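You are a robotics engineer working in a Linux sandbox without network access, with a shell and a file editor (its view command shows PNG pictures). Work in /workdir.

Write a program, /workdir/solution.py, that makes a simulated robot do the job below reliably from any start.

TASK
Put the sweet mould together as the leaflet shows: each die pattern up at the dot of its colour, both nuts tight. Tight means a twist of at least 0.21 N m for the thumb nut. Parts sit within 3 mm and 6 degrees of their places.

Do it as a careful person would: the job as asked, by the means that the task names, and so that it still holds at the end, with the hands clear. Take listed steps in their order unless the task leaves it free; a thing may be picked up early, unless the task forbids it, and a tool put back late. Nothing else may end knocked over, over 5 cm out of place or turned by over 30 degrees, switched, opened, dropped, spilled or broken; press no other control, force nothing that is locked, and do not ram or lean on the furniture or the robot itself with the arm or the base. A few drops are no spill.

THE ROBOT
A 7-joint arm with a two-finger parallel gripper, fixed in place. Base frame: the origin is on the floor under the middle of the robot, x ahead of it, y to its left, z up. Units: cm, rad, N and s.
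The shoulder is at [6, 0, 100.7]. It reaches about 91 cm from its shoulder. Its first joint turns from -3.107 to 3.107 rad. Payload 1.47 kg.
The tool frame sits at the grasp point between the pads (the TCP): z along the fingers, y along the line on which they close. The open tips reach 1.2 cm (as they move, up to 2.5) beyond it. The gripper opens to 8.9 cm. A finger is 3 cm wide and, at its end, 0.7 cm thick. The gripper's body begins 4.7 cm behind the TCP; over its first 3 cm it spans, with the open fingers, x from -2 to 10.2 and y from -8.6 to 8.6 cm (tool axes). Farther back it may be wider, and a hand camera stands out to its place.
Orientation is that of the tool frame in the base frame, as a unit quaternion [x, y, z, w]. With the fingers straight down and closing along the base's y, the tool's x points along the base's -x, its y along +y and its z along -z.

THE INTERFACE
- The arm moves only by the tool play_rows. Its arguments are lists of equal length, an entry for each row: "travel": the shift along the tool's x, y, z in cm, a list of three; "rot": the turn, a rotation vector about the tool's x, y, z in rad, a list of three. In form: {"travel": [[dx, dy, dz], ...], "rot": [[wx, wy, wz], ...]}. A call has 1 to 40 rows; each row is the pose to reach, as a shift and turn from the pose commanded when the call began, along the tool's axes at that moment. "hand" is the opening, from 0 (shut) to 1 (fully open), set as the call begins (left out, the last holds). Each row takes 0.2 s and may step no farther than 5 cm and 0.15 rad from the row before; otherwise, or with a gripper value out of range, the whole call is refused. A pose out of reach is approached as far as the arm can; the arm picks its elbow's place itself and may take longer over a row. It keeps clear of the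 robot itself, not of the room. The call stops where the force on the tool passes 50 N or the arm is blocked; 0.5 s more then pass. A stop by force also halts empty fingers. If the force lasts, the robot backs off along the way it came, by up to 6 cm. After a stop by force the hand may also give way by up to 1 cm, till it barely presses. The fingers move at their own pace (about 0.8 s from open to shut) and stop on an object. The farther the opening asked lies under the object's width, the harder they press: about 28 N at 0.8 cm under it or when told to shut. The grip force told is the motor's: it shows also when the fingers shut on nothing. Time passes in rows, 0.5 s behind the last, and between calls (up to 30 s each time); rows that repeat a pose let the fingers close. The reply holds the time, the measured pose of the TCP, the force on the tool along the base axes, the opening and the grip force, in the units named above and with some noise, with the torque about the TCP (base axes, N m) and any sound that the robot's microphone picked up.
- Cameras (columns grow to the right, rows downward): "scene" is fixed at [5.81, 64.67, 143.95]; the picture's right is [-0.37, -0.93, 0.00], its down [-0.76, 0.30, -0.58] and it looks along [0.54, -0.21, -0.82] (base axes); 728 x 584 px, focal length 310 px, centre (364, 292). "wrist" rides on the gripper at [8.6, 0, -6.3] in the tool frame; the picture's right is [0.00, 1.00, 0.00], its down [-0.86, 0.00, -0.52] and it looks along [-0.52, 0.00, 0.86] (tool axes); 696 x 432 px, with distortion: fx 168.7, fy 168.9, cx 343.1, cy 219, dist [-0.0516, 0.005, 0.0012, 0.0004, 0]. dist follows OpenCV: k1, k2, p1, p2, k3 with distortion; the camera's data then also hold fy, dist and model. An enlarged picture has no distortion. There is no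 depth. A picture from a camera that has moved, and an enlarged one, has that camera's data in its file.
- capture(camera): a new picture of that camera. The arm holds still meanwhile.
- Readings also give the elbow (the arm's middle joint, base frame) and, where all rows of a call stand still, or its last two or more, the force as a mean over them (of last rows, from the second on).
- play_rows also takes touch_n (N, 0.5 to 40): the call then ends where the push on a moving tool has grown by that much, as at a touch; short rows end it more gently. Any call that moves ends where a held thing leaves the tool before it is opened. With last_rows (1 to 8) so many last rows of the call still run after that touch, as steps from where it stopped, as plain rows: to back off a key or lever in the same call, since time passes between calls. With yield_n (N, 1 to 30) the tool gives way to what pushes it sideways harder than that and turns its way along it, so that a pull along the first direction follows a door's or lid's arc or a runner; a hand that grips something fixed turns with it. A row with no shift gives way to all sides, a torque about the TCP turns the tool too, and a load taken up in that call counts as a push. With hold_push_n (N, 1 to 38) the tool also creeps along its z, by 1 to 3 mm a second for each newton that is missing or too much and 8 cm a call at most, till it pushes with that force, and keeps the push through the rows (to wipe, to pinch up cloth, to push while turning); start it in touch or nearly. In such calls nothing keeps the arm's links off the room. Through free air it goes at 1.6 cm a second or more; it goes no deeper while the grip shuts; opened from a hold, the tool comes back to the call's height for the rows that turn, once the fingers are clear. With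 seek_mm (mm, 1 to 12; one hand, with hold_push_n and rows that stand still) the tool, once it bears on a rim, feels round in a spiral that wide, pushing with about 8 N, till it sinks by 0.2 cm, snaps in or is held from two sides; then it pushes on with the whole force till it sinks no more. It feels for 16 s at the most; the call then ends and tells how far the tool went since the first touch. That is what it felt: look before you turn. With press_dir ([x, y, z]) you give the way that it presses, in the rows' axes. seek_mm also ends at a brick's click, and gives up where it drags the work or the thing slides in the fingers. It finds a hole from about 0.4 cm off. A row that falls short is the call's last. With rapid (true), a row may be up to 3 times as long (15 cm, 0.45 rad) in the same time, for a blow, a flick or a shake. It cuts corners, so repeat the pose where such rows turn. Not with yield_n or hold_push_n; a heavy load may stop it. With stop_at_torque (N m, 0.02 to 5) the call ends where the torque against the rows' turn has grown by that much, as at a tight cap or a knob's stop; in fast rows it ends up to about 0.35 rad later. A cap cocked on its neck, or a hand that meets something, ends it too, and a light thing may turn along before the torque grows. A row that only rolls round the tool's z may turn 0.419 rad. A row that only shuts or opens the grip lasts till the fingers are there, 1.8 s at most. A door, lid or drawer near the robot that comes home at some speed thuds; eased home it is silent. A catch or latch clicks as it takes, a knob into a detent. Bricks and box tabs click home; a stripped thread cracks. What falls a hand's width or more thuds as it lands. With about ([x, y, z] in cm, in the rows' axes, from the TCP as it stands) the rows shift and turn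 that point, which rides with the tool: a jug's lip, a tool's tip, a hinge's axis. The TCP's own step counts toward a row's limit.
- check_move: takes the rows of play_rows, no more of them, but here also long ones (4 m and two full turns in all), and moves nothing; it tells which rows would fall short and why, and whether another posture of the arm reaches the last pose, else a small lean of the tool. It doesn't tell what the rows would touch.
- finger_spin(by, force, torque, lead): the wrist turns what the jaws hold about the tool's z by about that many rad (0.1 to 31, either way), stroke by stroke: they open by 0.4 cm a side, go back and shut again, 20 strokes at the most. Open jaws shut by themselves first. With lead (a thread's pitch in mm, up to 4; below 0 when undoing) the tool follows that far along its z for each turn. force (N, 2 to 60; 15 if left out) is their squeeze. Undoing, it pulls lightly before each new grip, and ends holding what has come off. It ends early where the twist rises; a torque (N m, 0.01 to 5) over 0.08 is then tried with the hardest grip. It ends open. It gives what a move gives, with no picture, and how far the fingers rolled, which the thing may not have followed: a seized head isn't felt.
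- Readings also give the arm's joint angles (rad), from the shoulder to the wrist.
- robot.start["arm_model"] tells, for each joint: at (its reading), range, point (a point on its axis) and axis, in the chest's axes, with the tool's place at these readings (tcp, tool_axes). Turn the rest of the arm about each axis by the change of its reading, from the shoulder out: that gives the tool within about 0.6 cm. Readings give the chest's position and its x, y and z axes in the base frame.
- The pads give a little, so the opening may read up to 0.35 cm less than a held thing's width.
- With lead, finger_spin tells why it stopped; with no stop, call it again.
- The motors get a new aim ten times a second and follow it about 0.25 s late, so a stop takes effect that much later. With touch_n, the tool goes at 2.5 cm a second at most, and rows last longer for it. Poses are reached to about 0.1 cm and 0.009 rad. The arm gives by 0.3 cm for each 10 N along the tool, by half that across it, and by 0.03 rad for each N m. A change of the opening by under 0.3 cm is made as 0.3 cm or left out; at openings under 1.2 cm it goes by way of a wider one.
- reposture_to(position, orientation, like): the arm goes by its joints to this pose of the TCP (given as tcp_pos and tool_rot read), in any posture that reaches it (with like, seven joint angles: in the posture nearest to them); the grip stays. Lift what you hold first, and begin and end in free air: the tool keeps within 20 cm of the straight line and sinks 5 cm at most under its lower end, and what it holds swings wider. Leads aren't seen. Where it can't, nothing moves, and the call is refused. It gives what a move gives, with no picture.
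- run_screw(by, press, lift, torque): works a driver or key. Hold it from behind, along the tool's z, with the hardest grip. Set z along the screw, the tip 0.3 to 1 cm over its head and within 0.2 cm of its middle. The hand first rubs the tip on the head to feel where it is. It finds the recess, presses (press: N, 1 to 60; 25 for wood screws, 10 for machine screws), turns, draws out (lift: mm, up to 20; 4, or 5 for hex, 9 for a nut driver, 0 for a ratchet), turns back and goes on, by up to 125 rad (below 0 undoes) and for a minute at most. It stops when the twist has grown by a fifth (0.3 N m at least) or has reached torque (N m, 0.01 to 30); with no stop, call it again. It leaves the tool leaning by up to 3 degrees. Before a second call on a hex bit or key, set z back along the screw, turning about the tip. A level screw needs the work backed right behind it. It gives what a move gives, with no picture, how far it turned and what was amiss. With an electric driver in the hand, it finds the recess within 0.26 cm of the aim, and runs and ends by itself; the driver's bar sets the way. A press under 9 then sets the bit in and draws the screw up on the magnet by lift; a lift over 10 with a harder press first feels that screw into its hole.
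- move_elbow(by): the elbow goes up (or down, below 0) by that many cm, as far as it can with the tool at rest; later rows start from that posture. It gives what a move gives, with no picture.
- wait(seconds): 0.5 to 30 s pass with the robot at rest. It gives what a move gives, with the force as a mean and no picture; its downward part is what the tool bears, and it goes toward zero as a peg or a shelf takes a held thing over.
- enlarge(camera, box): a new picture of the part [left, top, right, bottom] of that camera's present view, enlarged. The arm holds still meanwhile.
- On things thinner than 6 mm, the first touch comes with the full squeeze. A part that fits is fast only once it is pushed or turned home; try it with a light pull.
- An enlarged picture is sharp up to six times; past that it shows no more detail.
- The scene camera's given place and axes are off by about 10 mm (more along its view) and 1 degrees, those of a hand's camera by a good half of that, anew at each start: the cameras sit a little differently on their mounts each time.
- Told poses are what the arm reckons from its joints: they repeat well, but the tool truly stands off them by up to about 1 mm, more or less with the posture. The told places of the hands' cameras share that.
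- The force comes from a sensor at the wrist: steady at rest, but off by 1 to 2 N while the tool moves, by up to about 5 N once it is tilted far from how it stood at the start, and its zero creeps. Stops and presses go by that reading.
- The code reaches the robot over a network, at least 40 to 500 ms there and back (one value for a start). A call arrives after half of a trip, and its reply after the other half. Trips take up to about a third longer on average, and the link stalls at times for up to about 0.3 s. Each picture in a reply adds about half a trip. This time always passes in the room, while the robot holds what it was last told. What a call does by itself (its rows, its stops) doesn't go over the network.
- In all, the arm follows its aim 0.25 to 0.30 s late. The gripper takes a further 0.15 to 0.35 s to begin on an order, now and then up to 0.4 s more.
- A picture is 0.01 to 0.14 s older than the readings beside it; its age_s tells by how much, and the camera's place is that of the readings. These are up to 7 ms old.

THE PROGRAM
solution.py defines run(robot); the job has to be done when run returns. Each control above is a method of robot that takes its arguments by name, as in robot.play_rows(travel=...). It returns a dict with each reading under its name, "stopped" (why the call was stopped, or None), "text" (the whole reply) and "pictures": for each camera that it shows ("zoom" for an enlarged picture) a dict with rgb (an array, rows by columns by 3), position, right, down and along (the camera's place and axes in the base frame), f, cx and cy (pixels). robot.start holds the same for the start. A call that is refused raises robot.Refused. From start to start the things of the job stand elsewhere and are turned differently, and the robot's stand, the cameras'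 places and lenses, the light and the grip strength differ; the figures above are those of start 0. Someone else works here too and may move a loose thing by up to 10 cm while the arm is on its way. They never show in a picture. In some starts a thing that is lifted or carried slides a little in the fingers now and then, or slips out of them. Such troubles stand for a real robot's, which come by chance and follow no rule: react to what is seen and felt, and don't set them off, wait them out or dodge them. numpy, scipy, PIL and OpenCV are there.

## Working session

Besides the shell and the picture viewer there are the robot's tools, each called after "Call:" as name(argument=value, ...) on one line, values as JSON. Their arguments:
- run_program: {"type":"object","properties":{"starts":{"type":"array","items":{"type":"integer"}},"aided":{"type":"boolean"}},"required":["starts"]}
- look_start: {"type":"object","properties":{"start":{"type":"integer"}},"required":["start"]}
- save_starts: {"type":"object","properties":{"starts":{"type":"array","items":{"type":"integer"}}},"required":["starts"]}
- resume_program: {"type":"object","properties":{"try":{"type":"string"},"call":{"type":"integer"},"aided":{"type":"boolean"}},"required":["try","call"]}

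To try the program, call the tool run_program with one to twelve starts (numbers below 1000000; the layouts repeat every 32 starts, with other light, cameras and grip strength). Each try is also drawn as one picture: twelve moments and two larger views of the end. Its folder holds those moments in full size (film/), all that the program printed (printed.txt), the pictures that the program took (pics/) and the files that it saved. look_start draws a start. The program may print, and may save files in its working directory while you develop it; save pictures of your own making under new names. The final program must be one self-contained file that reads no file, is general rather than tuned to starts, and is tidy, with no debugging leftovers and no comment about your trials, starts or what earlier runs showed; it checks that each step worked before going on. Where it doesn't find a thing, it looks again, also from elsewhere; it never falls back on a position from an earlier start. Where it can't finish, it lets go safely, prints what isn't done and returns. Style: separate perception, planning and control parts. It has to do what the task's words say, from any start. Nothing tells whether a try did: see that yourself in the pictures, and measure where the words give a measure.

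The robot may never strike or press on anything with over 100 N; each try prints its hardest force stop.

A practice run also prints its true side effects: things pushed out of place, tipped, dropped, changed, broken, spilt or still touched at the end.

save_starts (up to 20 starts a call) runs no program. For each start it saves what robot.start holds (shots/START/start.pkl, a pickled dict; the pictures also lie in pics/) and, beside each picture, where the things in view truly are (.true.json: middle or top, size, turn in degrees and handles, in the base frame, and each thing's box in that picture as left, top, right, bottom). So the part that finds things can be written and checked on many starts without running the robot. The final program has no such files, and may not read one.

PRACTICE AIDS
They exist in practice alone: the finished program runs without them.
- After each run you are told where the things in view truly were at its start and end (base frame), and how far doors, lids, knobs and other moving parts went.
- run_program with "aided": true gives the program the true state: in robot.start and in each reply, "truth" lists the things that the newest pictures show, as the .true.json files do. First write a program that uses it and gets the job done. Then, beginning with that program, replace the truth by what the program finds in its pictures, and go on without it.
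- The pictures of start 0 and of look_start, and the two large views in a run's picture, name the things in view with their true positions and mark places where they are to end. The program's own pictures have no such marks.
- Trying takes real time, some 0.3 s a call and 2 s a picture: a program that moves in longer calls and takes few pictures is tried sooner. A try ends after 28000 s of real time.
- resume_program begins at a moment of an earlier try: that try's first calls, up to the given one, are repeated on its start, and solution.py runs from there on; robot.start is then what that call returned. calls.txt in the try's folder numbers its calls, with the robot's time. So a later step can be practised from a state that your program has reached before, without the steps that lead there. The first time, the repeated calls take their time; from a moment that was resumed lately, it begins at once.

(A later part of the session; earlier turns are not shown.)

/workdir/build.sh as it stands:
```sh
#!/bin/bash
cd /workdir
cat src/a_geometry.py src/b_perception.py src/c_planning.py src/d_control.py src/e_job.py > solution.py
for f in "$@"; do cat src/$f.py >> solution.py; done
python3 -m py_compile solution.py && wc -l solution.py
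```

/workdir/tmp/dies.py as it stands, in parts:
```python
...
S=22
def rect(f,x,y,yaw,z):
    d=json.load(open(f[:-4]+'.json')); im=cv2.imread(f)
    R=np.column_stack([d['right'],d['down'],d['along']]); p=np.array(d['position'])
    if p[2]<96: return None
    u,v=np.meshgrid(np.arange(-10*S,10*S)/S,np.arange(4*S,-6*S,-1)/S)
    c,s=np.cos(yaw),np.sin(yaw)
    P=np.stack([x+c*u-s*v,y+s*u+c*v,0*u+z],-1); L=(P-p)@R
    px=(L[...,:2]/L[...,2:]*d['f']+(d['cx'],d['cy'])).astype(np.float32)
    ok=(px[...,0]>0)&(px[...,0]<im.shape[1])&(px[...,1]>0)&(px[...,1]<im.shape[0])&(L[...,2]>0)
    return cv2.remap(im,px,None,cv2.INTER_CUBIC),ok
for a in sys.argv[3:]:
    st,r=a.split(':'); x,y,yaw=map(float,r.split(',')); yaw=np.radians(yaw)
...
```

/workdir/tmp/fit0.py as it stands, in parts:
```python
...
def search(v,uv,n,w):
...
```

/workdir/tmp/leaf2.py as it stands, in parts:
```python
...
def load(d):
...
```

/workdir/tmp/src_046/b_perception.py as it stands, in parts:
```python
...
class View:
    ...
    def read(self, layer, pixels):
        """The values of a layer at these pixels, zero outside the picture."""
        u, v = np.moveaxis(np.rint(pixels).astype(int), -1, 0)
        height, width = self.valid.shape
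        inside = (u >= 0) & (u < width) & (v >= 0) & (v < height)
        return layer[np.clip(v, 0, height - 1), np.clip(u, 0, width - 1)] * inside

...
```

View /workdir/tmp/dies049b.png

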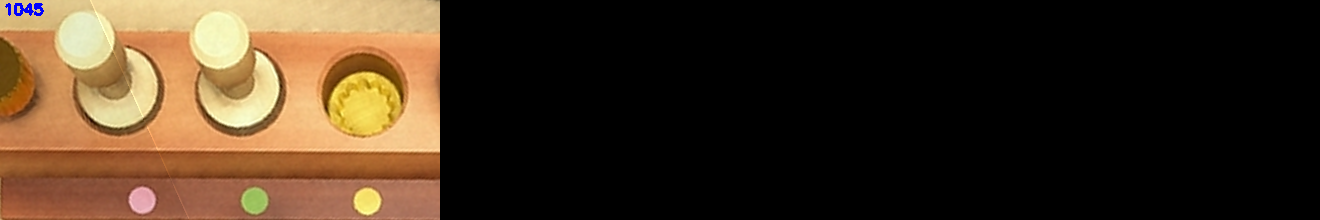

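Call:
run_program(starts=[1024,1055], aided=true)

```text
start 1024: the program ran to its end; ended at 1245 s after 637 calls; force stops 0; side effects: none; picture: runs/050_start1024/film.png
truly, at the start (base frame, cm): pink die middle [15.1, 68.2, 75.4], turned 107.0 degrees; green die middle [19.3, 60.4, 75.4], turned 157.0 degrees; yellow die middle [27.2, 77.0, 75.4], turned 145.0 degrees; mould plate middle [50.9, 53.1, 75.5], turned -45.0 degrees; wooden pusher middle [28.9, 42.5, 76.8], turned 39.0 degrees; wooden pusher middle [46.5, 30.4, 76.8], turned 79.0 degrees; wooden pusher middle [62.0, 21.6, 76.8], turned 124.0 degrees; thumb nut middle [50.5, 36.0, 74.9], turned -123.0 degrees; thumb nut middle [54.9, 26.7, 74.9], turned 144.0 degrees
truly, at the end (base frame, cm): mould plate middle [42.2, 51.5, 78.3], turned -45.0 degrees; wooden pusher middle [38.3, 55.3, 81.1], turned 30.0 degrees; wooden pusher middle [42.3, 51.4, 81.1], turned 94.0 degrees; wooden pusher middle [46.1, 47.5, 81.1], turned 145.0 degrees; thumb nut middle [34.8, 58.8, 80.7], turned -94.0 degrees; thumb nut middle [49.6, 44.0, 80.7], turned 144.0 degrees
fitting the plate: the arm didn't get where it was sent
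Thumb nut 1 is tight, at 0.31 N m.
Thumb nut 2 is tight, at 0.29 N m.
fitting pusher 1: it isn't where it was
fitting pusher 3: the arm was stopped: stopped in row 11: the held thing left the tool; the commanded pose is now the measured one
Done: the mould is put together.

start 1055: the program ran to its end; ended at 1124 s after 593 calls; force stops 0; side effects: none; picture: runs/050_start1055/film.png
truly, at the start (base frame, cm): pink die middle [20.6, 66.8, 75.4], turned -153.0 degrees; green die middle [30.4, 47.0, 75.4], turned -63.0 degrees; yellow die middle [39.2, 60.3, 75.4], turned 0.0 degrees; mould plate middle [21.8, 44.5, 75.5], turned -45.0 degrees; wooden pusher middle [37.1, 35.6, 76.8], turned 153.0 degrees; wooden pusher middle [48.6, 30.4, 76.8], turned -30.0 degrees; wooden pusher middle [63.9, 29.9, 76.8], turned -69.0 degrees; thumb nut middle [71.8, 25.3, 74.9], turned 64.0 degrees; thumb nut middle [51.4, 13.9, 74.9], turned -121.0 degrees
truly, at the end (base frame, cm): mould plate middle [42.2, 44.4, 78.3], turned -45.0 degrees; wooden pusher middle [38.4, 48.2, 81.1], turned 153.0 degrees; wooden pusher middle [42.2, 44.4, 81.1], turned 15.0 degrees; wooden pusher middle [46.1, 40.5, 81.1], turned -70.0 degrees; thumb nut middle [49.6, 36.9, 80.7], turned 64.0 degrees; thumb nut middle [34.8, 51.8, 80.7], turned -92.0 degrees
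Thumb nut 1 is tight, at 0.26 N m.
Thumb nut 2 is tight, at 0.29 N m.
fitting pusher 3: the arm was stopped: stopped in row 12: the held thing left the tool; the commanded pose is now the measured one
Done: the mould is put together.
```

```bash
cd /workdir; ./build.sh; sed -i 's/body+12/body-5/' tmp/dies.py; python3 tmp/dies.py tmp/dies049b.png 049 1045:28.1,58.6,135;  grep -B12 -A12 "MISHAP the arm didn" runs/050_start1024/log.txt | cut -c1-220 | head -60; T=$(grep -m1 -B30 "MISHAP the arm didn" runs/050_start1024/log.txt | grep -oE " t [0-9.]+" | tail -1 | cut -d' ' -f3); awk -v t=$T '$1>t-25 && $1<t+25' runs/050_start1024/joints.txt | cut -c1-200
```

```text
1794 solution.py
  play ['play', 'feel_down'] t 274.6 [46.243 47.435 79.448] F [0.0, 0.1, 0.9] Tz 0.0 w 3.61 g 27.9 q7 1.447 stopped in row 18: the force on the tool changed by as much as was ask []
  play ['play', 'set_opening'] t 276.0 [46.243 47.435 79.438] F [-0.2, 0.0, 0.4] Tz 0.0 w 4.96 g 0.1 q7 1.447  []
  see d031_measure_die.jpg OK 0.84 [46.183 47.42  76.98 ] lean 0.000 truth-err [ 0.08 -0.08 -0.02] tilt 0
install t 277.8 plate[42.286 51.327 78.254]
route t 277.8
  route cpu 0.2 None
transfer t 285.0 plate[51.018 53.007 75.454]
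  transfer cpu 0.5 w 1.6 open 3.0 twists 1.49 1.41 reach 1.0
pick t 285.0 plate[51.018 53.007 75.454]
route t 285.0
  route cpu 0.5 None
  SHORT [45.088 47.242 86.206] [52.359 54.354 85.077] [3.056, -1.293, -1.607, 1.562, -1.22, 1.396, -0.492] ['chest position: [-0.03, 0.01, 100.71]', 'chest axes: [[1.0, 0.0, 0.0], [0.0, 1.0, 0.0], [0.0, 0.0, 1.0]]']
pick MISHAP the arm didn't get where it was sent
install MISHAP the arm didn't get where it was sent
let_go t 299.4
install t 299.4 plate[42.286 51.327 78.254]
UNWIND [45.308 47.222 88.076] [3.06, -1.304, -1.555, 1.538, -1.232, 1.452, -0.483] -> [0.974, -0.119, -0.014, 1.735, -0.002, 1.524, 0.007] None
route t 304.0
  route cpu 0.0 None
survey t 306.3
route t 306.3
  route cpu 0.0 None
route t 311.1
  route cpu 0.1 None
  survey cpu 7.8 plate[51. 53.]:0.93 thumb nut[55.  26.6]:0.90 thumb nut[50.6 35.9]:0.89 pusher[62.1 21.5]:0.72 pusher[46.6 30.3]:0.70 pusher[29.  42.4]:0.66
  changes d032_changes [-22.4  43.4] [-17.7  47.2] [-14.6  50.4] [-12.3  52.9] [-3.  59.3]
 262.9 carry_over/transport       az  1.12 r 53.8 z  82.8 tw -1.66 lean 0.00 | q1-az  0.35 q2  0.42 q3 -0.38 q4  1.94 q5  0.21 q6  0.81 q7  1.52 elbow [9.59, 16.21, 125.39]
 267.2 carry_over/transport       az  0.87 r 62.1 z  81.9 tw -1.65 lean 0.00 | q1-az  0.33 q2  0.71 q3 -0.43 q4  1.53 q5  0.34 q6  0.97 q7  1.46 elbow [16.3, 20.39, 119.79]
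 269.5 settle/settle              az  0.87 r 62.2 z  81.0 tw -1.65 lean 0.00 | q1-az  0.33 q2  0.73 q3 -0.42 q4  1.53 q5  0.34 q6  0.95 q7  1.45 elbow [16.47, 20.6, 119.41]
 274.6 feel_down/set_down         az  0.87 r 62.2 z  79.4 tw -1.65 lean 0.00 | q1-az  0.32 q2  0.75 q3 -0.41 q4  1.54 q5  0.35 q6  0.92 q7  1.45 elbow [16.8, 21.01, 118.8]
 276.0 set_opening/set_down       az  0.87 r 62.2 z  79.4 tw -1.65 lean 0.00 | q1-az  0.32 q2  0.75 q3 -0.41 q4  1.54 q5  0.35 q6  0.92 q7  1.45 elbow [16.8, 21.01, 118.8]
 277.8 rise/seat                  az  0.87 r 62.2 z  82.9 tw -1.65 lean 0.00 | q1-az  0.32 q2  0.70 q3 -0.42 q4  1.52 q5  0.32 q6  0.99 q7  1.46 elbow [16.3, 20.1, 120.1]
 280.2 go_over/look_down          az  0.87 r 62.1 z  84.9 tw -1.65 lean 0.00 | q1-az  0.33 q2  0.67 q3 -0.43 q4  1.50 q5  0.31 q6  1.03 q7  1.47 elbow [16.1, 19.59, 120.69]
 285.0 go_over/look_down          az  0.96 r 37.0 z 103.9 tw -0.01 lean 0.54 | q1-az  0.55 q2 -0.88 q3 -0.46 q4  2.66 q5 -0.60 q6  0.82 q7  0.46 elbow [7.01, -19.7, 122.99]
 293.6 go_over/pick               az  0.91 r 49.5 z  95.1 tw  0.56 lean 0.35 | q1-az  1.34 q2 -0.38 q3 -1.34 q4  2.27 q5 -0.29 q6  0.68 q7 -0.40 elbow [16.1, -4.4, 128.3]
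 298.4 go_over/pick               az  0.88 r 61.3 z  86.2 tw  1.07 lean 0.16 | q1-az  2.18 q2 -1.30 q3 -1.61 q4  1.56 q5 -1.22 q6  1.40 q7 -0.49 elbow [34.6, 2.78, 108.49]
 299.4 go_over/pick               az  0.88 r 61.3 z  86.2 tw  1.07 lean 0.16 | q1-az  2.18 q2 -1.29 q3 -1.61 q4  1.56 q5 -1.22 q6  1.40 q7 -0.49 elbow [34.6, 2.78, 108.49]
 300.6 unwind/go_over             az  0.88 r 61.4 z  88.1 tw  1.07 lean 0.16 | q1-az  2.18 q2 -1.30 q3 -1.55 q4  1.54 q5 -1.23 q6  1.45 q7 -0.48 elbow [34.6, 2.91, 108.51]
 306.3 go_over/look_down          az  0.95 r 37.1 z 106.0 tw -0.00 lean 0.53 | q1-az  0.01 q2 -0.79 q3 -0.00 q4  2.63 q5 -0.00 q6  0.77 q7  0.01 elbow [-3.8, -14.12, 124.98]
```

View /workdir/tmp/dies049b.png

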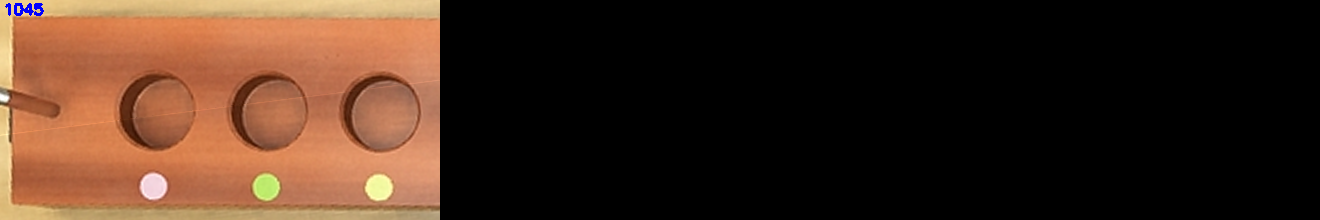

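```bash
cd /workdir; python3 - <<'E'
import re,sys,json,glob,cv2,numpy as np
src=open('tmp/dies.py').read(); S=22
exec(src[src.index('def rect'):src.index('for a in sys.argv')])
fs=sorted(glob.glob('runs/049_start1045/pics/*_zoom.png'),key=lambda f:int(f.split('/')[-1].split('_')[0]))
groups={};g=0;last=None
for f in fs:
    p=np.array(json.load(open(f[:-4]+'.json'))['position'])
    if last is None or np.linalg.norm(p-last)>0.5: g+=1
    last=p; groups.setdefault(g,[]).append(f)
T=[]
for fl in groups.values():
    if len(fl)<4: continue
    acc=np.zeros((10*S,20*S,3),np.uint8)
    for f in fl:
        r=rect(f,28.1,58.6,np.radians(-45),77.8)
        if r: acc[r[1]]=r[0][r[1]]
    T.append(acc)
T=T[4:10]
cv2.imwrite('tmp/dies049b.png',np.vstack([np.hstack(T[:3]),np.hstack(T[3:6])]))
# elbow drift at the stations, and what followed
rows=[]
for f in glob.glob('runs/0[45]*/joints.txt'):
    L=[l for l in open(f)]
    v=[(l.split()[1],float(re.search(r'q1-az\s+(\S+)',l).group(1))) for l in L]
    for k in range(len(v)-4):
        if 'look_down' in v[k][0] and 'look_down' not in v[k+1][0] and 'unwind' not in v[k+1][0]:
            rows.append((abs(v[k][1]),max(abs(x[1]) for x in v[k+1:k+4])))
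rows=np.array(rows)
for a,b in zip(np.arange(0,.9,.1),np.arange(.1,1,.1)):
    m=(rows[:,0]>=a)&(rows[:,0]<b)
    if m.any(): print('%.1f-%.1f n %d worst next %.2f  >1.2: %d'%(a,b,m.sum(),rows[m,1].max(),(rows[m,1]>1.2).sum()))
E
```

```text
0.0-0.1 n 34 worst next 0.76  >1.2: 0
0.1-0.2 n 25 worst next 1.10  >1.2: 0
0.2-0.3 n 29 worst next 1.82  >1.2: 2
0.3-0.4 n 15 worst next 2.51  >1.2: 3
0.4-0.5 n 7 worst next 0.87  >1.2: 0
0.5-0.6 n 7 worst next 2.66  >1.2: 3
0.6-0.7 n 3 worst next 0.33  >1.2: 0
```

View /workdir/tmp/dies049b.png

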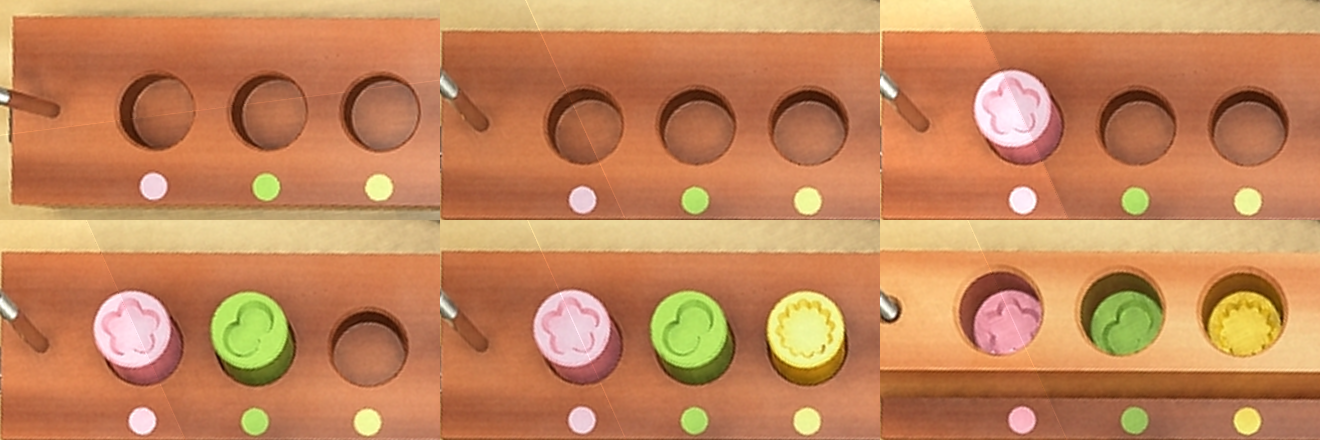

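```bash
cd /workdir; cmp solution.py tmp/solution_046.py && echo same
```

```text
same
```

Call:
run_program(starts=[51234,73001,120447,250318,333333,417760,508211,612900,700155,845622,901237,987654])

```text
start 51234: the program ran to its end; ended at 1174 s after 584 calls; force stops 0; side effects: none; picture: runs/051_start51234/film.png
truly, at the start (base frame, cm): pink die middle [52.0, 52.1, 75.4], turned 113.0 degrees; green die middle [50.2, 44.6, 75.4], turned -114.0 degrees; yellow die middle [63.1, 40.6, 75.4], turned -18.0 degrees; mould plate middle [46.9, 23.0, 75.5], turned -101.0 degrees; wooden pusher middle [60.2, -10.2, 76.8], turned 25.0 degrees; wooden pusher middle [60.2, 0.5, 76.8], turned -58.0 degrees; wooden pusher middle [46.6, 4.8, 76.8], turned -31.0 degrees; thumb nut middle [51.7, -6.7, 74.9], turned -15.0 degrees; thumb nut middle [52.0, -11.9, 74.9], turned 90.0 degrees
truly, at the end (base frame, cm): mould plate middle [61.2, 21.5, 78.3], turned -90.0 degrees; wooden pusher middle [61.3, 16.0, 81.1], turned 54.0 degrees; wooden pusher middle [61.2, 27.0, 81.1], turned -28.0 degrees; wooden pusher middle [61.2, 21.6, 81.1], turned -16.0 degrees; thumb nut middle [61.2, 32.0, 80.7], turned -14.0 degrees; thumb nut middle [61.2, 11.0, 80.7], turned 101.0 degrees; mould leaflet middle [83.9, 13.4, 87.3], turned -75.0 degrees
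Thumb nut 1 is tight, at 0.33 N m.
putting on thumb nut 2: the arm was stopped: stopped in row 7: the held thing left the tool; the commanded pose is now the measured one
putting on thumb nut 2: the arm was stopped: stopped in row 5: the held thing left the tool; the commanded pose is now the measured one
Thumb nut 2 is tight, at 0.29 N m.
Done: the mould is put together.

start 73001: the program ran to its end; ended at 911 s after 564 calls; force stops 0; side effects: none; picture: runs/051_start73001/film.png
truly, at the start (base frame, cm): pink die middle [10.3, 64.1, 75.4], turned -46.0 degrees; green die middle [19.9, 53.8, 75.4], turned -144.0 degrees; yellow die middle [29.5, 70.0, 75.4], turned -18.0 degrees; mould plate middle [34.0, 36.6, 75.5], turned -40.0 degrees; wooden pusher middle [52.8, 31.3, 76.8], turned 20.0 degrees; wooden pusher middle [51.9, 49.8, 76.8], turned 165.0 degrees; wooden pusher middle [62.9, 16.6, 76.8], turned -9.0 degrees; thumb nut middle [43.2, 19.4, 74.9], turned -90.0 degrees; thumb nut middle [52.5, 22.4, 74.9], turned -180.0 degrees
truly, at the end (base frame, cm): yellow die middle [42.6, 44.0, 77.0], turned -33.0 degrees; mould plate middle [38.7, 47.9, 78.3], turned -45.0 degrees; wooden pusher middle [38.7, 47.9, 81.1], turned 37.0 degrees; wooden pusher middle [34.8, 51.8, 81.1], turned 180.0 degrees; wooden pusher middle [42.6, 44.0, 81.1], turned 21.0 degrees; thumb nut middle [31.3, 55.3, 80.7], turned -60.0 degrees; thumb nut middle [46.1, 40.4, 80.7], turned -180.0 degrees
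Thumb nut 1 is tight, at 0.34 N m.
Thumb nut 2 is tight, at 0.30 N m.
Done: the mould is put together.

start 120447: the program ran to its end; ended at 1291 s after 626 calls; force stops 0; side effects: none; picture: runs/051_start120447/film.png
truly, at the start (base frame, cm): pink die middle [20.6, 66.8, 75.4], turned -153.0 degrees; green die middle [30.4, 47.0, 75.4], turned -63.0 degrees; yellow die middle [39.2, 60.3, 75.4], turned 0.0 degrees; mould plate middle [21.8, 44.5, 75.5], turned -45.0 degrees; wooden pusher middle [37.1, 35.6, 76.8], turned 153.0 degrees; wooden pusher middle [48.6, 30.4, 76.8], turned -30.0 degrees; wooden pusher middle [63.9, 29.9, 76.8], turned -69.0 degrees; thumb nut middle [71.8, 25.3, 74.9], turned 64.0 degrees; thumb nut middle [51.4, 13.9, 74.9], turned -121.0 degrees
truly, at the end (base frame, cm): mould plate middle [42.2, 44.4, 78.3], turned -45.0 degrees; wooden pusher middle [38.3, 48.3, 81.1], turned 153.0 degrees; wooden pusher middle [42.3, 44.4, 81.1], turned 15.0 degrees; wooden pusher middle [46.0, 40.5, 81.1], turned -55.0 degrees; thumb nut middle [49.6, 36.9, 80.7], turned 64.0 degrees; thumb nut middle [34.8, 51.8, 80.7], turned -138.0 degrees
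fitting the pink die: the arm was stopped: stopped in row 15: the held thing left the tool; the commanded pose is now the measured one
putting on thumb nut 1: the arm was stopped: stopped in row 7: the held thing left the tool; the commanded pose is now the measured one
Thumb nut 1 is tight, at 0.32 N m.
Thumb nut 2 is tight, at 0.31 N m.
Done: the mould is put together.

start 250318: the program ran to its end; ended at 954 s after 568 calls; force stops 0; side effects: none; picture: runs/051_start250318/film.png
truly, at the start (base frame, cm): pink die middle [2.6, 63.7, 75.4], turned -52.0 degrees; green die middle [-5.7, 64.1, 75.4], turned -124.0 degrees; yellow die middle [4.9, 69.9, 75.4], turned -19.0 degrees; mould plate middle [19.5, 42.8, 75.5], turned -37.0 degrees; wooden pusher middle [48.1, 55.4, 76.8], turned -132.0 degrees; wooden pusher middle [41.0, 22.5, 76.8], turned 108.0 degrees; wooden pusher middle [50.1, 39.7, 76.8], turned 63.0 degrees; thumb nut middle [38.5, 32.6, 74.9], turned 166.0 degrees; thumb nut middle [46.6, 18.5, 74.9], turned 173.0 degrees; bamboo posy middle [60.6, 7.6, 79.1], turned 10.0 degrees; wooden pedestal middle [67.7, -2.3, 76.4], turned -31.0 degrees; offering dish middle [74.0, 11.1, 75.3], turned -54.0 degrees
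truly, at the end (base frame, cm): mould plate middle [24.6, 55.0, 78.3], turned -45.0 degrees; wooden pusher middle [28.4, 51.2, 81.1], turned -73.0 degrees; wooden pusher middle [24.5, 55.0, 81.1], turned 139.0 degrees; wooden pusher middle [20.6, 58.8, 81.1], turned 92.0 degrees; thumb nut middle [17.1, 62.4, 80.7], turned -178.0 degrees; thumb nut middle [32.0, 47.5, 80.7], turned 174.0 degrees; mould leaflet middle [29.2, 74.8, 87.3], turned -49.0 degrees
Thumb nut 1 is tight, at 0.31 N m.
Thumb nut 2 is tight, at 0.30 N m.
Done: the mould is put together.

start 333333: the program ran to its end; ended at 1092 s after 567 calls; force stops 0; side effects: none; picture: runs/051_start333333/film.png
truly, at the start (base frame, cm): pink die middle [7.6, 72.4, 75.4], turned -166.0 degrees; green die middle [-0.3, 66.7, 75.4], turned -140.0 degrees; yellow die middle [9.6, 61.5, 75.4], turned -129.0 degrees; mould plate middle [20.4, 48.3, 75.5], turned 161.0 degrees; wooden pusher middle [38.0, 41.2, 76.8], turned -148.0 degrees; wooden pusher middle [45.8, 29.3, 76.8], turned -93.0 degrees; wooden pusher middle [50.3, 43.0, 76.8], turned 102.0 degrees; thumb nut middle [37.0, 32.4, 74.9], turned 60.0 degrees; thumb nut middle [44.4, 37.5, 74.9], turned -4.0 degrees; mould leaflet middle [40.3, 77.8, 87.3], turned -62.0 degrees
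truly, at the end (base frame, cm): mould plate middle [28.1, 58.5, 78.3], turned 135.0 degrees; wooden pusher middle [24.2, 62.5, 81.1], turned -133.0 degrees; wooden pusher middle [32.0, 54.6, 81.1], turned -63.0 degrees; wooden pusher middle [28.0, 58.5, 81.1], turned 131.0 degrees; thumb nut middle [35.5, 51.1, 80.7], turned 59.0 degrees; thumb nut middle [20.6, 65.9, 80.7], turned 12.0 degrees
fitting the green die: it isn't where it was
Thumb nut 1 is tight, at 0.31 N m.
Thumb nut 2 is tight, at 0.33 N m.
Done: the mould is put together.

start 417760: the program ran to its end; ended at 982 s after 550 calls; force stops 0; side effects: none; picture: runs/051_start417760/film.png
truly, at the start (base frame, cm): pink die middle [15.1, 68.2, 75.4], turned 107.0 degrees; green die middle [19.3, 60.4, 75.4], turned 157.0 degrees; yellow die middle [27.2, 77.0, 75.4], turned 145.0 degrees; mould plate middle [50.9, 53.1, 75.5], turned -45.0 degrees; wooden pusher middle [28.9, 42.5, 76.8], turned 39.0 degrees; wooden pusher middle [46.5, 30.4, 76.8], turned 79.0 degrees; wooden pusher middle [62.0, 21.6, 76.8], turned 124.0 degrees; thumb nut middle [50.5, 36.0, 74.9], turned -123.0 degrees; thumb nut middle [54.9, 26.7, 74.9], turned 144.0 degrees
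truly, at the end (base frame, cm): mould plate middle [42.2, 51.4, 78.3], turned -45.0 degrees; wooden pusher middle [38.4, 55.3, 81.1], turned 38.0 degrees; wooden pusher middle [42.2, 51.3, 81.1], turned 94.0 degrees; wooden pusher middle [46.1, 47.5, 81.1], turned 153.0 degrees; thumb nut middle [34.8, 58.8, 80.7], turned -93.0 degrees; thumb nut middle [49.6, 44.0, 80.7], turned 144.0 degrees
Thumb nut 1 is tight, at 0.30 N m.
Thumb nut 2 is tight, at 0.33 N m.
Done: the mould is put together.

start 508211: the program ran to its end; ended at 1086 s after 630 calls; force stops 0; side effects: none; picture: runs/051_start508211/film.png
truly, at the start (base frame, cm): pink die middle [8.8, 75.0, 75.4], turned -160.0 degrees; green die middle [15.3, 57.0, 75.4], turned 56.0 degrees; yellow die middle [10.5, 66.0, 75.4], turned -97.0 degrees; mould plate middle [15.9, 45.9, 75.5], turned -47.0 degrees; wooden pusher middle [43.9, 34.9, 76.8], turned -111.0 degrees; wooden pusher middle [40.0, 55.7, 76.8], turned -80.0 degrees; wooden pusher middle [47.4, 50.4, 76.8], turned 111.0 degrees; thumb nut middle [39.5, 43.8, 74.9], turned -2.0 degrees; thumb nut middle [37.4, 31.1, 74.9], turned -158.0 degrees; bamboo posy middle [64.1, 11.1, 79.1], turned 10.0 degrees
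truly, at the end (base frame, cm): mould plate middle [28.0, 58.5, 78.3], turned -45.0 degrees; wooden pusher middle [31.9, 54.6, 81.1], turned -95.0 degrees; wooden pusher middle [24.2, 62.4, 81.1], turned 10.0 degrees; wooden pusher middle [27.9, 58.6, 81.1], turned 126.0 degrees; thumb nut middle [20.6, 65.9, 80.7], turned 13.0 degrees; thumb nut middle [35.5, 51.1, 80.7], turned -159.0 degrees
fitting the pink die: it isn't where it was
fitting the yellow die: the arm was stopped: stopped in row 6: the held thing left the tool; the commanded pose is now the measured one
Thumb nut 1 is tight, at 0.32 N m.
Thumb nut 2 is tight, at 0.29 N m.
Done: the mould is put together.

start 612900: the program ran to its end; ended at 945 s after 564 calls; force stops 0; side effects: none; picture: runs/051_start612900/film.png
truly, at the start (base frame, cm): pink die middle [-1.7, 67.1, 75.4], turned -95.0 degrees; green die middle [7.5, 63.7, 75.4], turned 73.0 degrees; yellow die middle [17.6, 78.7, 75.4], turned -160.0 degrees; mould plate middle [18.2, 48.9, 75.5], turned 124.0 degrees; wooden pusher middle [55.5, 31.1, 76.8], turned -172.0 degrees; wooden pusher middle [30.8, 34.0, 76.8], turned -173.0 degrees; wooden pusher middle [55.6, 41.8, 76.8], turned 158.0 degrees; thumb nut middle [41.3, 37.0, 74.9], turned -16.0 degrees; thumb nut middle [47.1, 23.9, 74.9], turned -76.0 degrees; bamboo posy middle [67.7, 7.6, 79.1], turned 10.0 degrees
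truly, at the end (base frame, cm): mould plate middle [31.6, 54.9, 78.3], turned 135.0 degrees; wooden pusher middle [35.5, 51.1, 81.1], turned -142.0 degrees; wooden pusher middle [27.7, 58.9, 81.1], turned -158.0 degrees; wooden pusher middle [31.6, 55.0, 81.1], turned -173.0 degrees; thumb nut middle [24.2, 62.4, 80.7], turned 0.0 degrees; thumb nut middle [39.0, 47.5, 80.7], turned -59.0 degrees
Thumb nut 1 is tight, at 0.30 N m.
Thumb nut 2 is tight, at 0.30 N m.
Done: the mould is put together.

start 700155: the program ran to its end; ended at 1403 s after 657 calls; force stops 0; side effects: none; picture: runs/051_start700155/film.png
truly, at the start (base frame, cm): pink die middle [5.8, 70.6, 75.4], turned 120.0 degrees; green die middle [1.3, 66.0, 75.4], turned 149.0 degrees; yellow die middle [14.4, 72.1, 75.4], turned 108.0 degrees; mould plate middle [19.2, 55.1, 75.5], turned -50.0 degrees; wooden pusher middle [53.4, 47.4, 76.8], turned 136.0 degrees; wooden pusher middle [42.1, 41.7, 76.8], turned -42.0 degrees; wooden pusher middle [43.6, 27.8, 76.8], turned -76.0 degrees; thumb nut middle [37.3, 46.0, 74.9], turned -138.0 degrees; thumb nut middle [57.1, 28.8, 74.9], turned 22.0 degrees
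truly, at the end (base frame, cm): mould plate middle [31.6, 62.0, 78.3], turned -45.0 degrees; wooden pusher middle [31.6, 62.0, 81.1], turned 151.0 degrees; wooden pusher middle [27.7, 65.9, 81.1], turned -26.0 degrees; wooden pusher middle [35.5, 58.1, 81.1], turned -47.0 degrees; thumb nut middle [24.2, 69.4, 80.7], turned -137.0 degrees; thumb nut middle [39.0, 54.6, 80.7], turned 42.0 degrees
fitting the pink die: it isn't where it was
Thumb nut 1 is tight, at 0.30 N m.
Thumb nut 2 is tight, at 0.33 N m.
Done: the mould is put together.

start 845622: the program ran to its end; ended at 1476 s after 718 calls; force stops 0; side effects: none; picture: runs/051_start845622/film.png
truly, at the start (base frame, cm): pink die middle [11.7, 77.5, 75.4], turned -84.0 degrees; green die middle [19.4, 60.1, 75.4], turned -49.0 degrees; yellow die middle [25.3, 68.3, 75.4], turned -155.0 degrees; mould plate middle [29.5, 43.8, 75.5], turned -48.0 degrees; wooden pusher middle [30.2, 54.1, 76.8], turned 49.0 degrees; wooden pusher middle [55.9, 51.7, 76.8], turned -52.0 degrees; wooden pusher middle [61.5, 44.9, 76.8], turned -149.0 degrees; thumb nut middle [52.6, 19.8, 74.9], turned -66.0 degrees; thumb nut middle [49.4, 26.9, 74.9], turned -112.0 degrees
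truly, at the end (base frame, cm): mould plate middle [42.3, 51.4, 78.3], turned -45.0 degrees; wooden pusher middle [38.3, 55.3, 81.1], turned -26.0 degrees; wooden pusher middle [46.2, 47.5, 81.1], turned 167.0 degrees; wooden pusher middle [42.2, 51.5, 81.1], turned -89.0 degrees; thumb nut middle [49.6, 44.0, 80.7], turned -51.0 degrees; thumb nut middle [34.8, 58.8, 80.7], turned -96.0 degrees
fitting the pink die: it isn't where it was
Thumb nut 1 is tight, at 0.29 N m.
Thumb nut 2 is tight, at 0.31 N m.
fitting pusher 3: the arm was stopped: stopped in row 10: the held thing left the tool; the commanded pose is now the measured one
fitting pusher 3: the arm was stopped: stopped in row 8: the held thing left the tool; the commanded pose is now the measured one
Done: the mould is put together.

start 901237: the program ran to its end; ended at 904 s after 521 calls; force stops 0; side effects: none; picture: runs/051_start901237/film.png
truly, at the start (base frame, cm): pink die middle [7.6, 72.4, 75.4], turned -166.0 degrees; green die middle [-0.3, 66.7, 75.4], turned -140.0 degrees; yellow die middle [9.6, 61.5, 75.4], turned -129.0 degrees; mould plate middle [20.4, 48.3, 75.5], turned 161.0 degrees; wooden pusher middle [38.0, 41.2, 76.8], turned -148.0 degrees; wooden pusher middle [45.8, 29.3, 76.8], turned -93.0 degrees; wooden pusher middle [50.3, 43.0, 76.8], turned 102.0 degrees; thumb nut middle [37.0, 32.4, 74.9], turned 60.0 degrees; thumb nut middle [44.4, 37.5, 74.9], turned -4.0 degrees
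truly, at the end (base frame, cm): mould plate middle [28.1, 58.5, 78.3], turned 135.0 degrees; wooden pusher middle [24.1, 62.4, 81.1], turned -133.0 degrees; wooden pusher middle [32.0, 54.6, 81.1], turned -63.0 degrees; wooden pusher middle [28.0, 58.5, 81.1], turned 131.0 degrees; thumb nut middle [35.5, 51.1, 80.7], turned 60.0 degrees; thumb nut middle [20.6, 65.9, 80.7], turned 11.0 degrees
Thumb nut 1 is tight, at 0.34 N m.
Thumb nut 2 is tight, at 0.33 N m.
Done: the mould is put together.

start 987654: the program ran to its end; ended at 973 s after 514 calls; force stops 0; side effects: none; picture: runs/051_start987654/film.png
truly, at the start (base frame, cm): pink die middle [36.6, 40.3, 75.4], turned 139.0 degrees; green die middle [41.9, 14.9, 75.4], turned -99.0 degrees; yellow die middle [47.4, 30.7, 75.4], turned 104.0 degrees; mould plate middle [62.1, 14.6, 75.5], turned 91.0 degrees; wooden pusher middle [57.7, -19.3, 76.8], turned 117.0 degrees; wooden pusher middle [49.7, -8.5, 76.8], turned 63.0 degrees; wooden pusher middle [39.9, -15.7, 76.8], turned -108.0 degrees; thumb nut middle [38.3, -6.2, 74.9], turned -111.0 degrees; thumb nut middle [40.0, -28.9, 74.9], turned 55.0 degrees
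truly, at the end (base frame, cm): yellow die middle [51.2, 6.0, 77.0], turned 75.0 degrees; mould plate middle [51.2, 11.5, 78.3], turned 90.0 degrees; wooden pusher middle [51.2, 6.0, 81.1], turned 148.0 degrees; wooden pusher middle [51.2, 17.0, 81.1], turned 93.0 degrees; wooden pusher middle [51.2, 11.6, 81.1], turned -64.0 degrees; thumb nut middle [51.2, 22.0, 80.7], turned -95.0 degrees; thumb nut middle [51.2, 1.0, 80.7], turned 85.0 degrees; mould leaflet middle [79.4, 9.0, 87.3], turned -92.0 degrees
Thumb nut 1 is tight, at 0.32 N m.
Thumb nut 2 is tight, at 0.33 N m.
Done: the mould is put together.
```

```bash
cd /workdir; sed -i 's/body-5/body+25/' tmp/dies.py; python3 tmp/dies.py tmp/dies051.png 051 51234:61.2,21.5,-90 73001:38.7,47.9,-45 120447:42.2,44.4,-45 250318:24.6,55,-45 333333:28.1,58.5,135 417760:42.2,51.4,-45 508211:28,58.5,-45 612900:31.6,54.9,135 700155:31.6,62,-45 845622:42.3,51.4,-45 901237:28.1,58.5,135 987654:51.2,11.5,90
F="runs/046_*/printed.txt runs/047_*/printed.txt runs/049_*/printed.txt runs/051_*/printed.txt"
echo tries $(ls $F | wc -l) done $(grep -l "^Done" $F | wc -l)
echo slips $(cat $F | grep -c "left the tool") in $(grep -l "left the tool" $F | wc -l)
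echo moved $(cat $F | grep -c "isn't where it was") in $(grep -l "isn't where it was" $F | wc -l)
echo short $(cat $F | grep -c "didn't get where") in $(grep -l "didn't get where" $F | wc -l)
cat $F | grep -oE "at 0\.[0-9]+" | sort | sed -n '1p;$p'
cat $F | grep -vE "left the tool|isn't where it was|didn't get where|is tight|^Done" | sort | uniq -c
cmp solution.py runs/051_start987654/solution.py && echo "final file = tested file"; grep -n "#" solution.py | grep -iE "start [0-9]|trial|run [0-9]|debug|todo"; grep -nE "^(import|from) " solution.py
```

```text
tries 44 done 44
slips 19 in 11
moved 15 in 15
short 2 in 2
at 0.24
at 0.36
final file = tested file
7:import itertools
8:from contextlib import suppress
10:import cv2
11:import numpy as np
12:from scipy.ndimage import maximum_filter1d
13:from scipy.spatial import ConvexHull
14:from scipy.spatial.transform import Rotation
```

View /workdir/tmp/dies051.png

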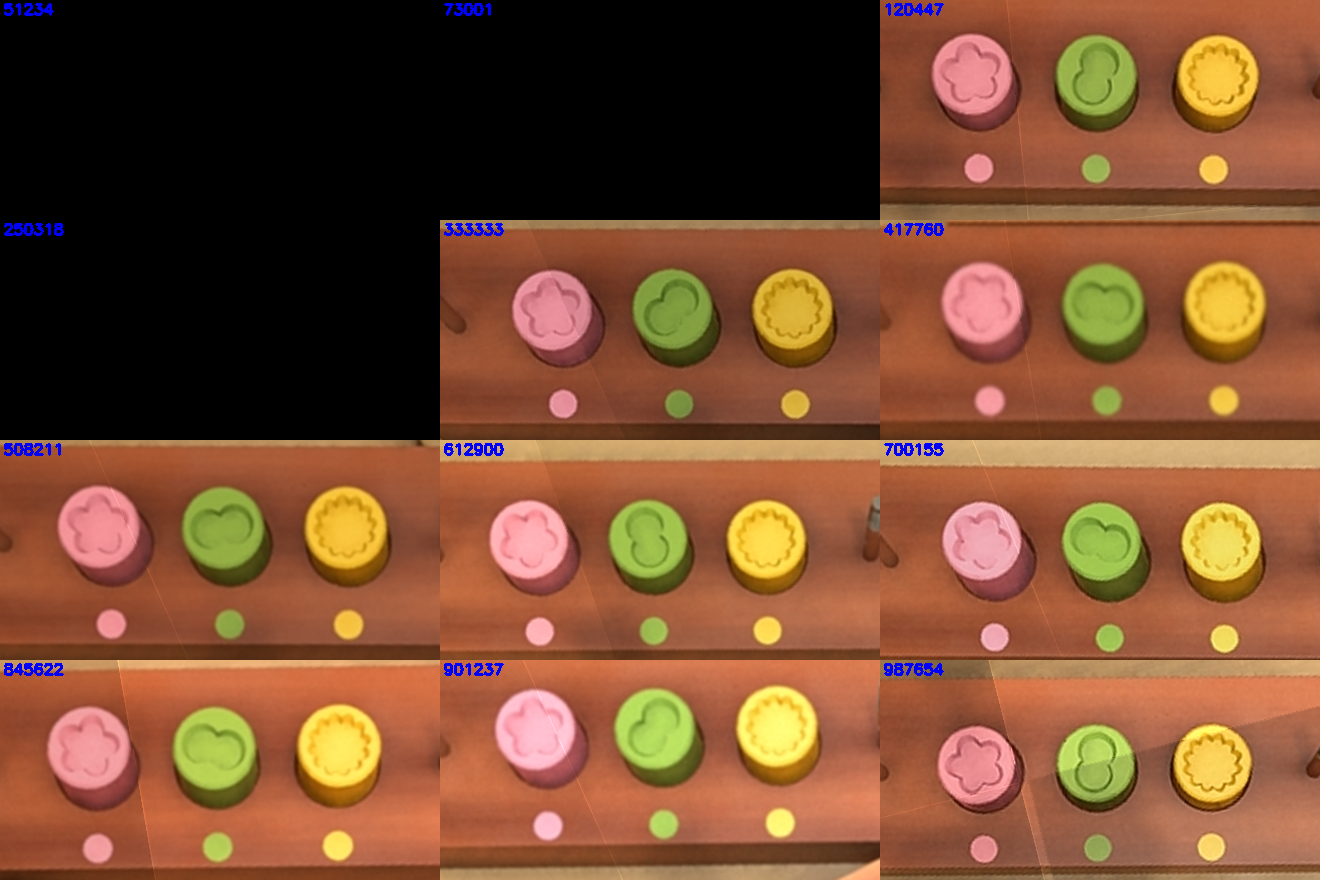

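```bash
cd /workdir; python3 - <<'E'
import re,sys,json,glob,cv2,numpy as np
src=open('tmp/dies.py').read(); S=14
exec(src[src.index('def rect'):src.index('for a in sys.argv')])
rows=[]
for st,x,y,yaw in ((51234,61.2,21.5,-90),(73001,38.7,47.9,-45),(250318,24.6,55,-45)):
    fs=sorted(glob.glob(f'runs/051_start{st}/pics/*_zoom.png'),key=lambda f:int(f.split('/')[-1].split('_')[0]))
    groups={};g=0;last=None
    for f in fs:
        p=np.array(json.load(open(f[:-4]+'.json'))['position'])
        if last is None or np.linalg.norm(p-last)>0.5: g+=1
        last=p; groups.setdefault(g,[]).append(f)
    T=[]
    for fl in groups.values():
        if len(fl)<4: continue
        acc=np.zeros((10*S,20*S,3),np.uint8)
        for f in fl:
            r=rect(f,x,y,np.radians(yaw),77.8)
            if r: acc[r[1]]=r[0][r[1]]
        cv2.putText(acc,str(st),(3,14),0,0.5,(255,0,0),2); T.append(acc)
    print(st,len(fs),len(T)); T=(T[5:10]+[np.zeros((10*S,20*S,3),np.uint8)]*5)[:5]; rows.append(np.hstack(T))
cv2.imwrite('tmp/dies051b.png',np.vstack(rows))
E
```

```text
51234 148 19
73001 124 14
250318 123 14
```

View /workdir/tmp/dies051b.png

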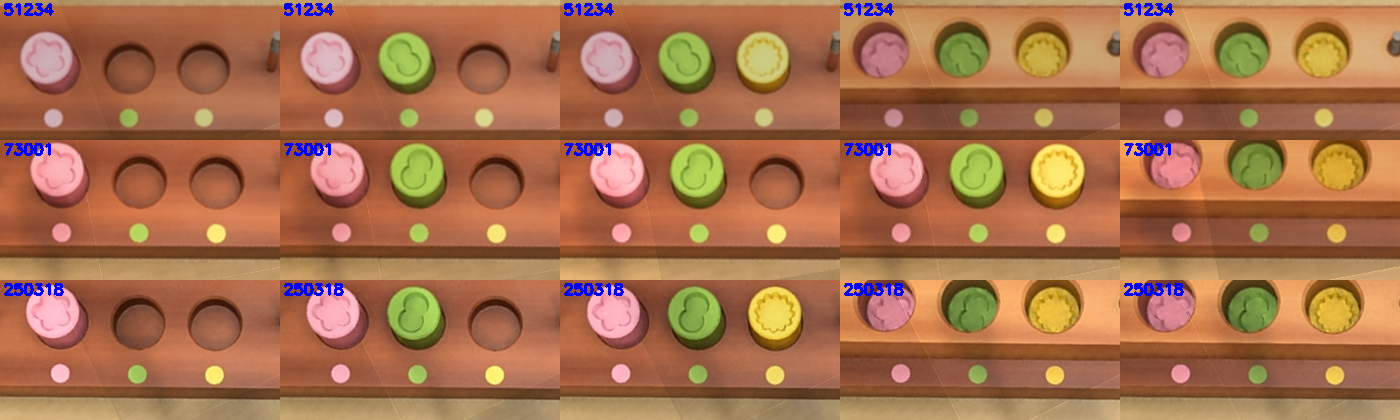

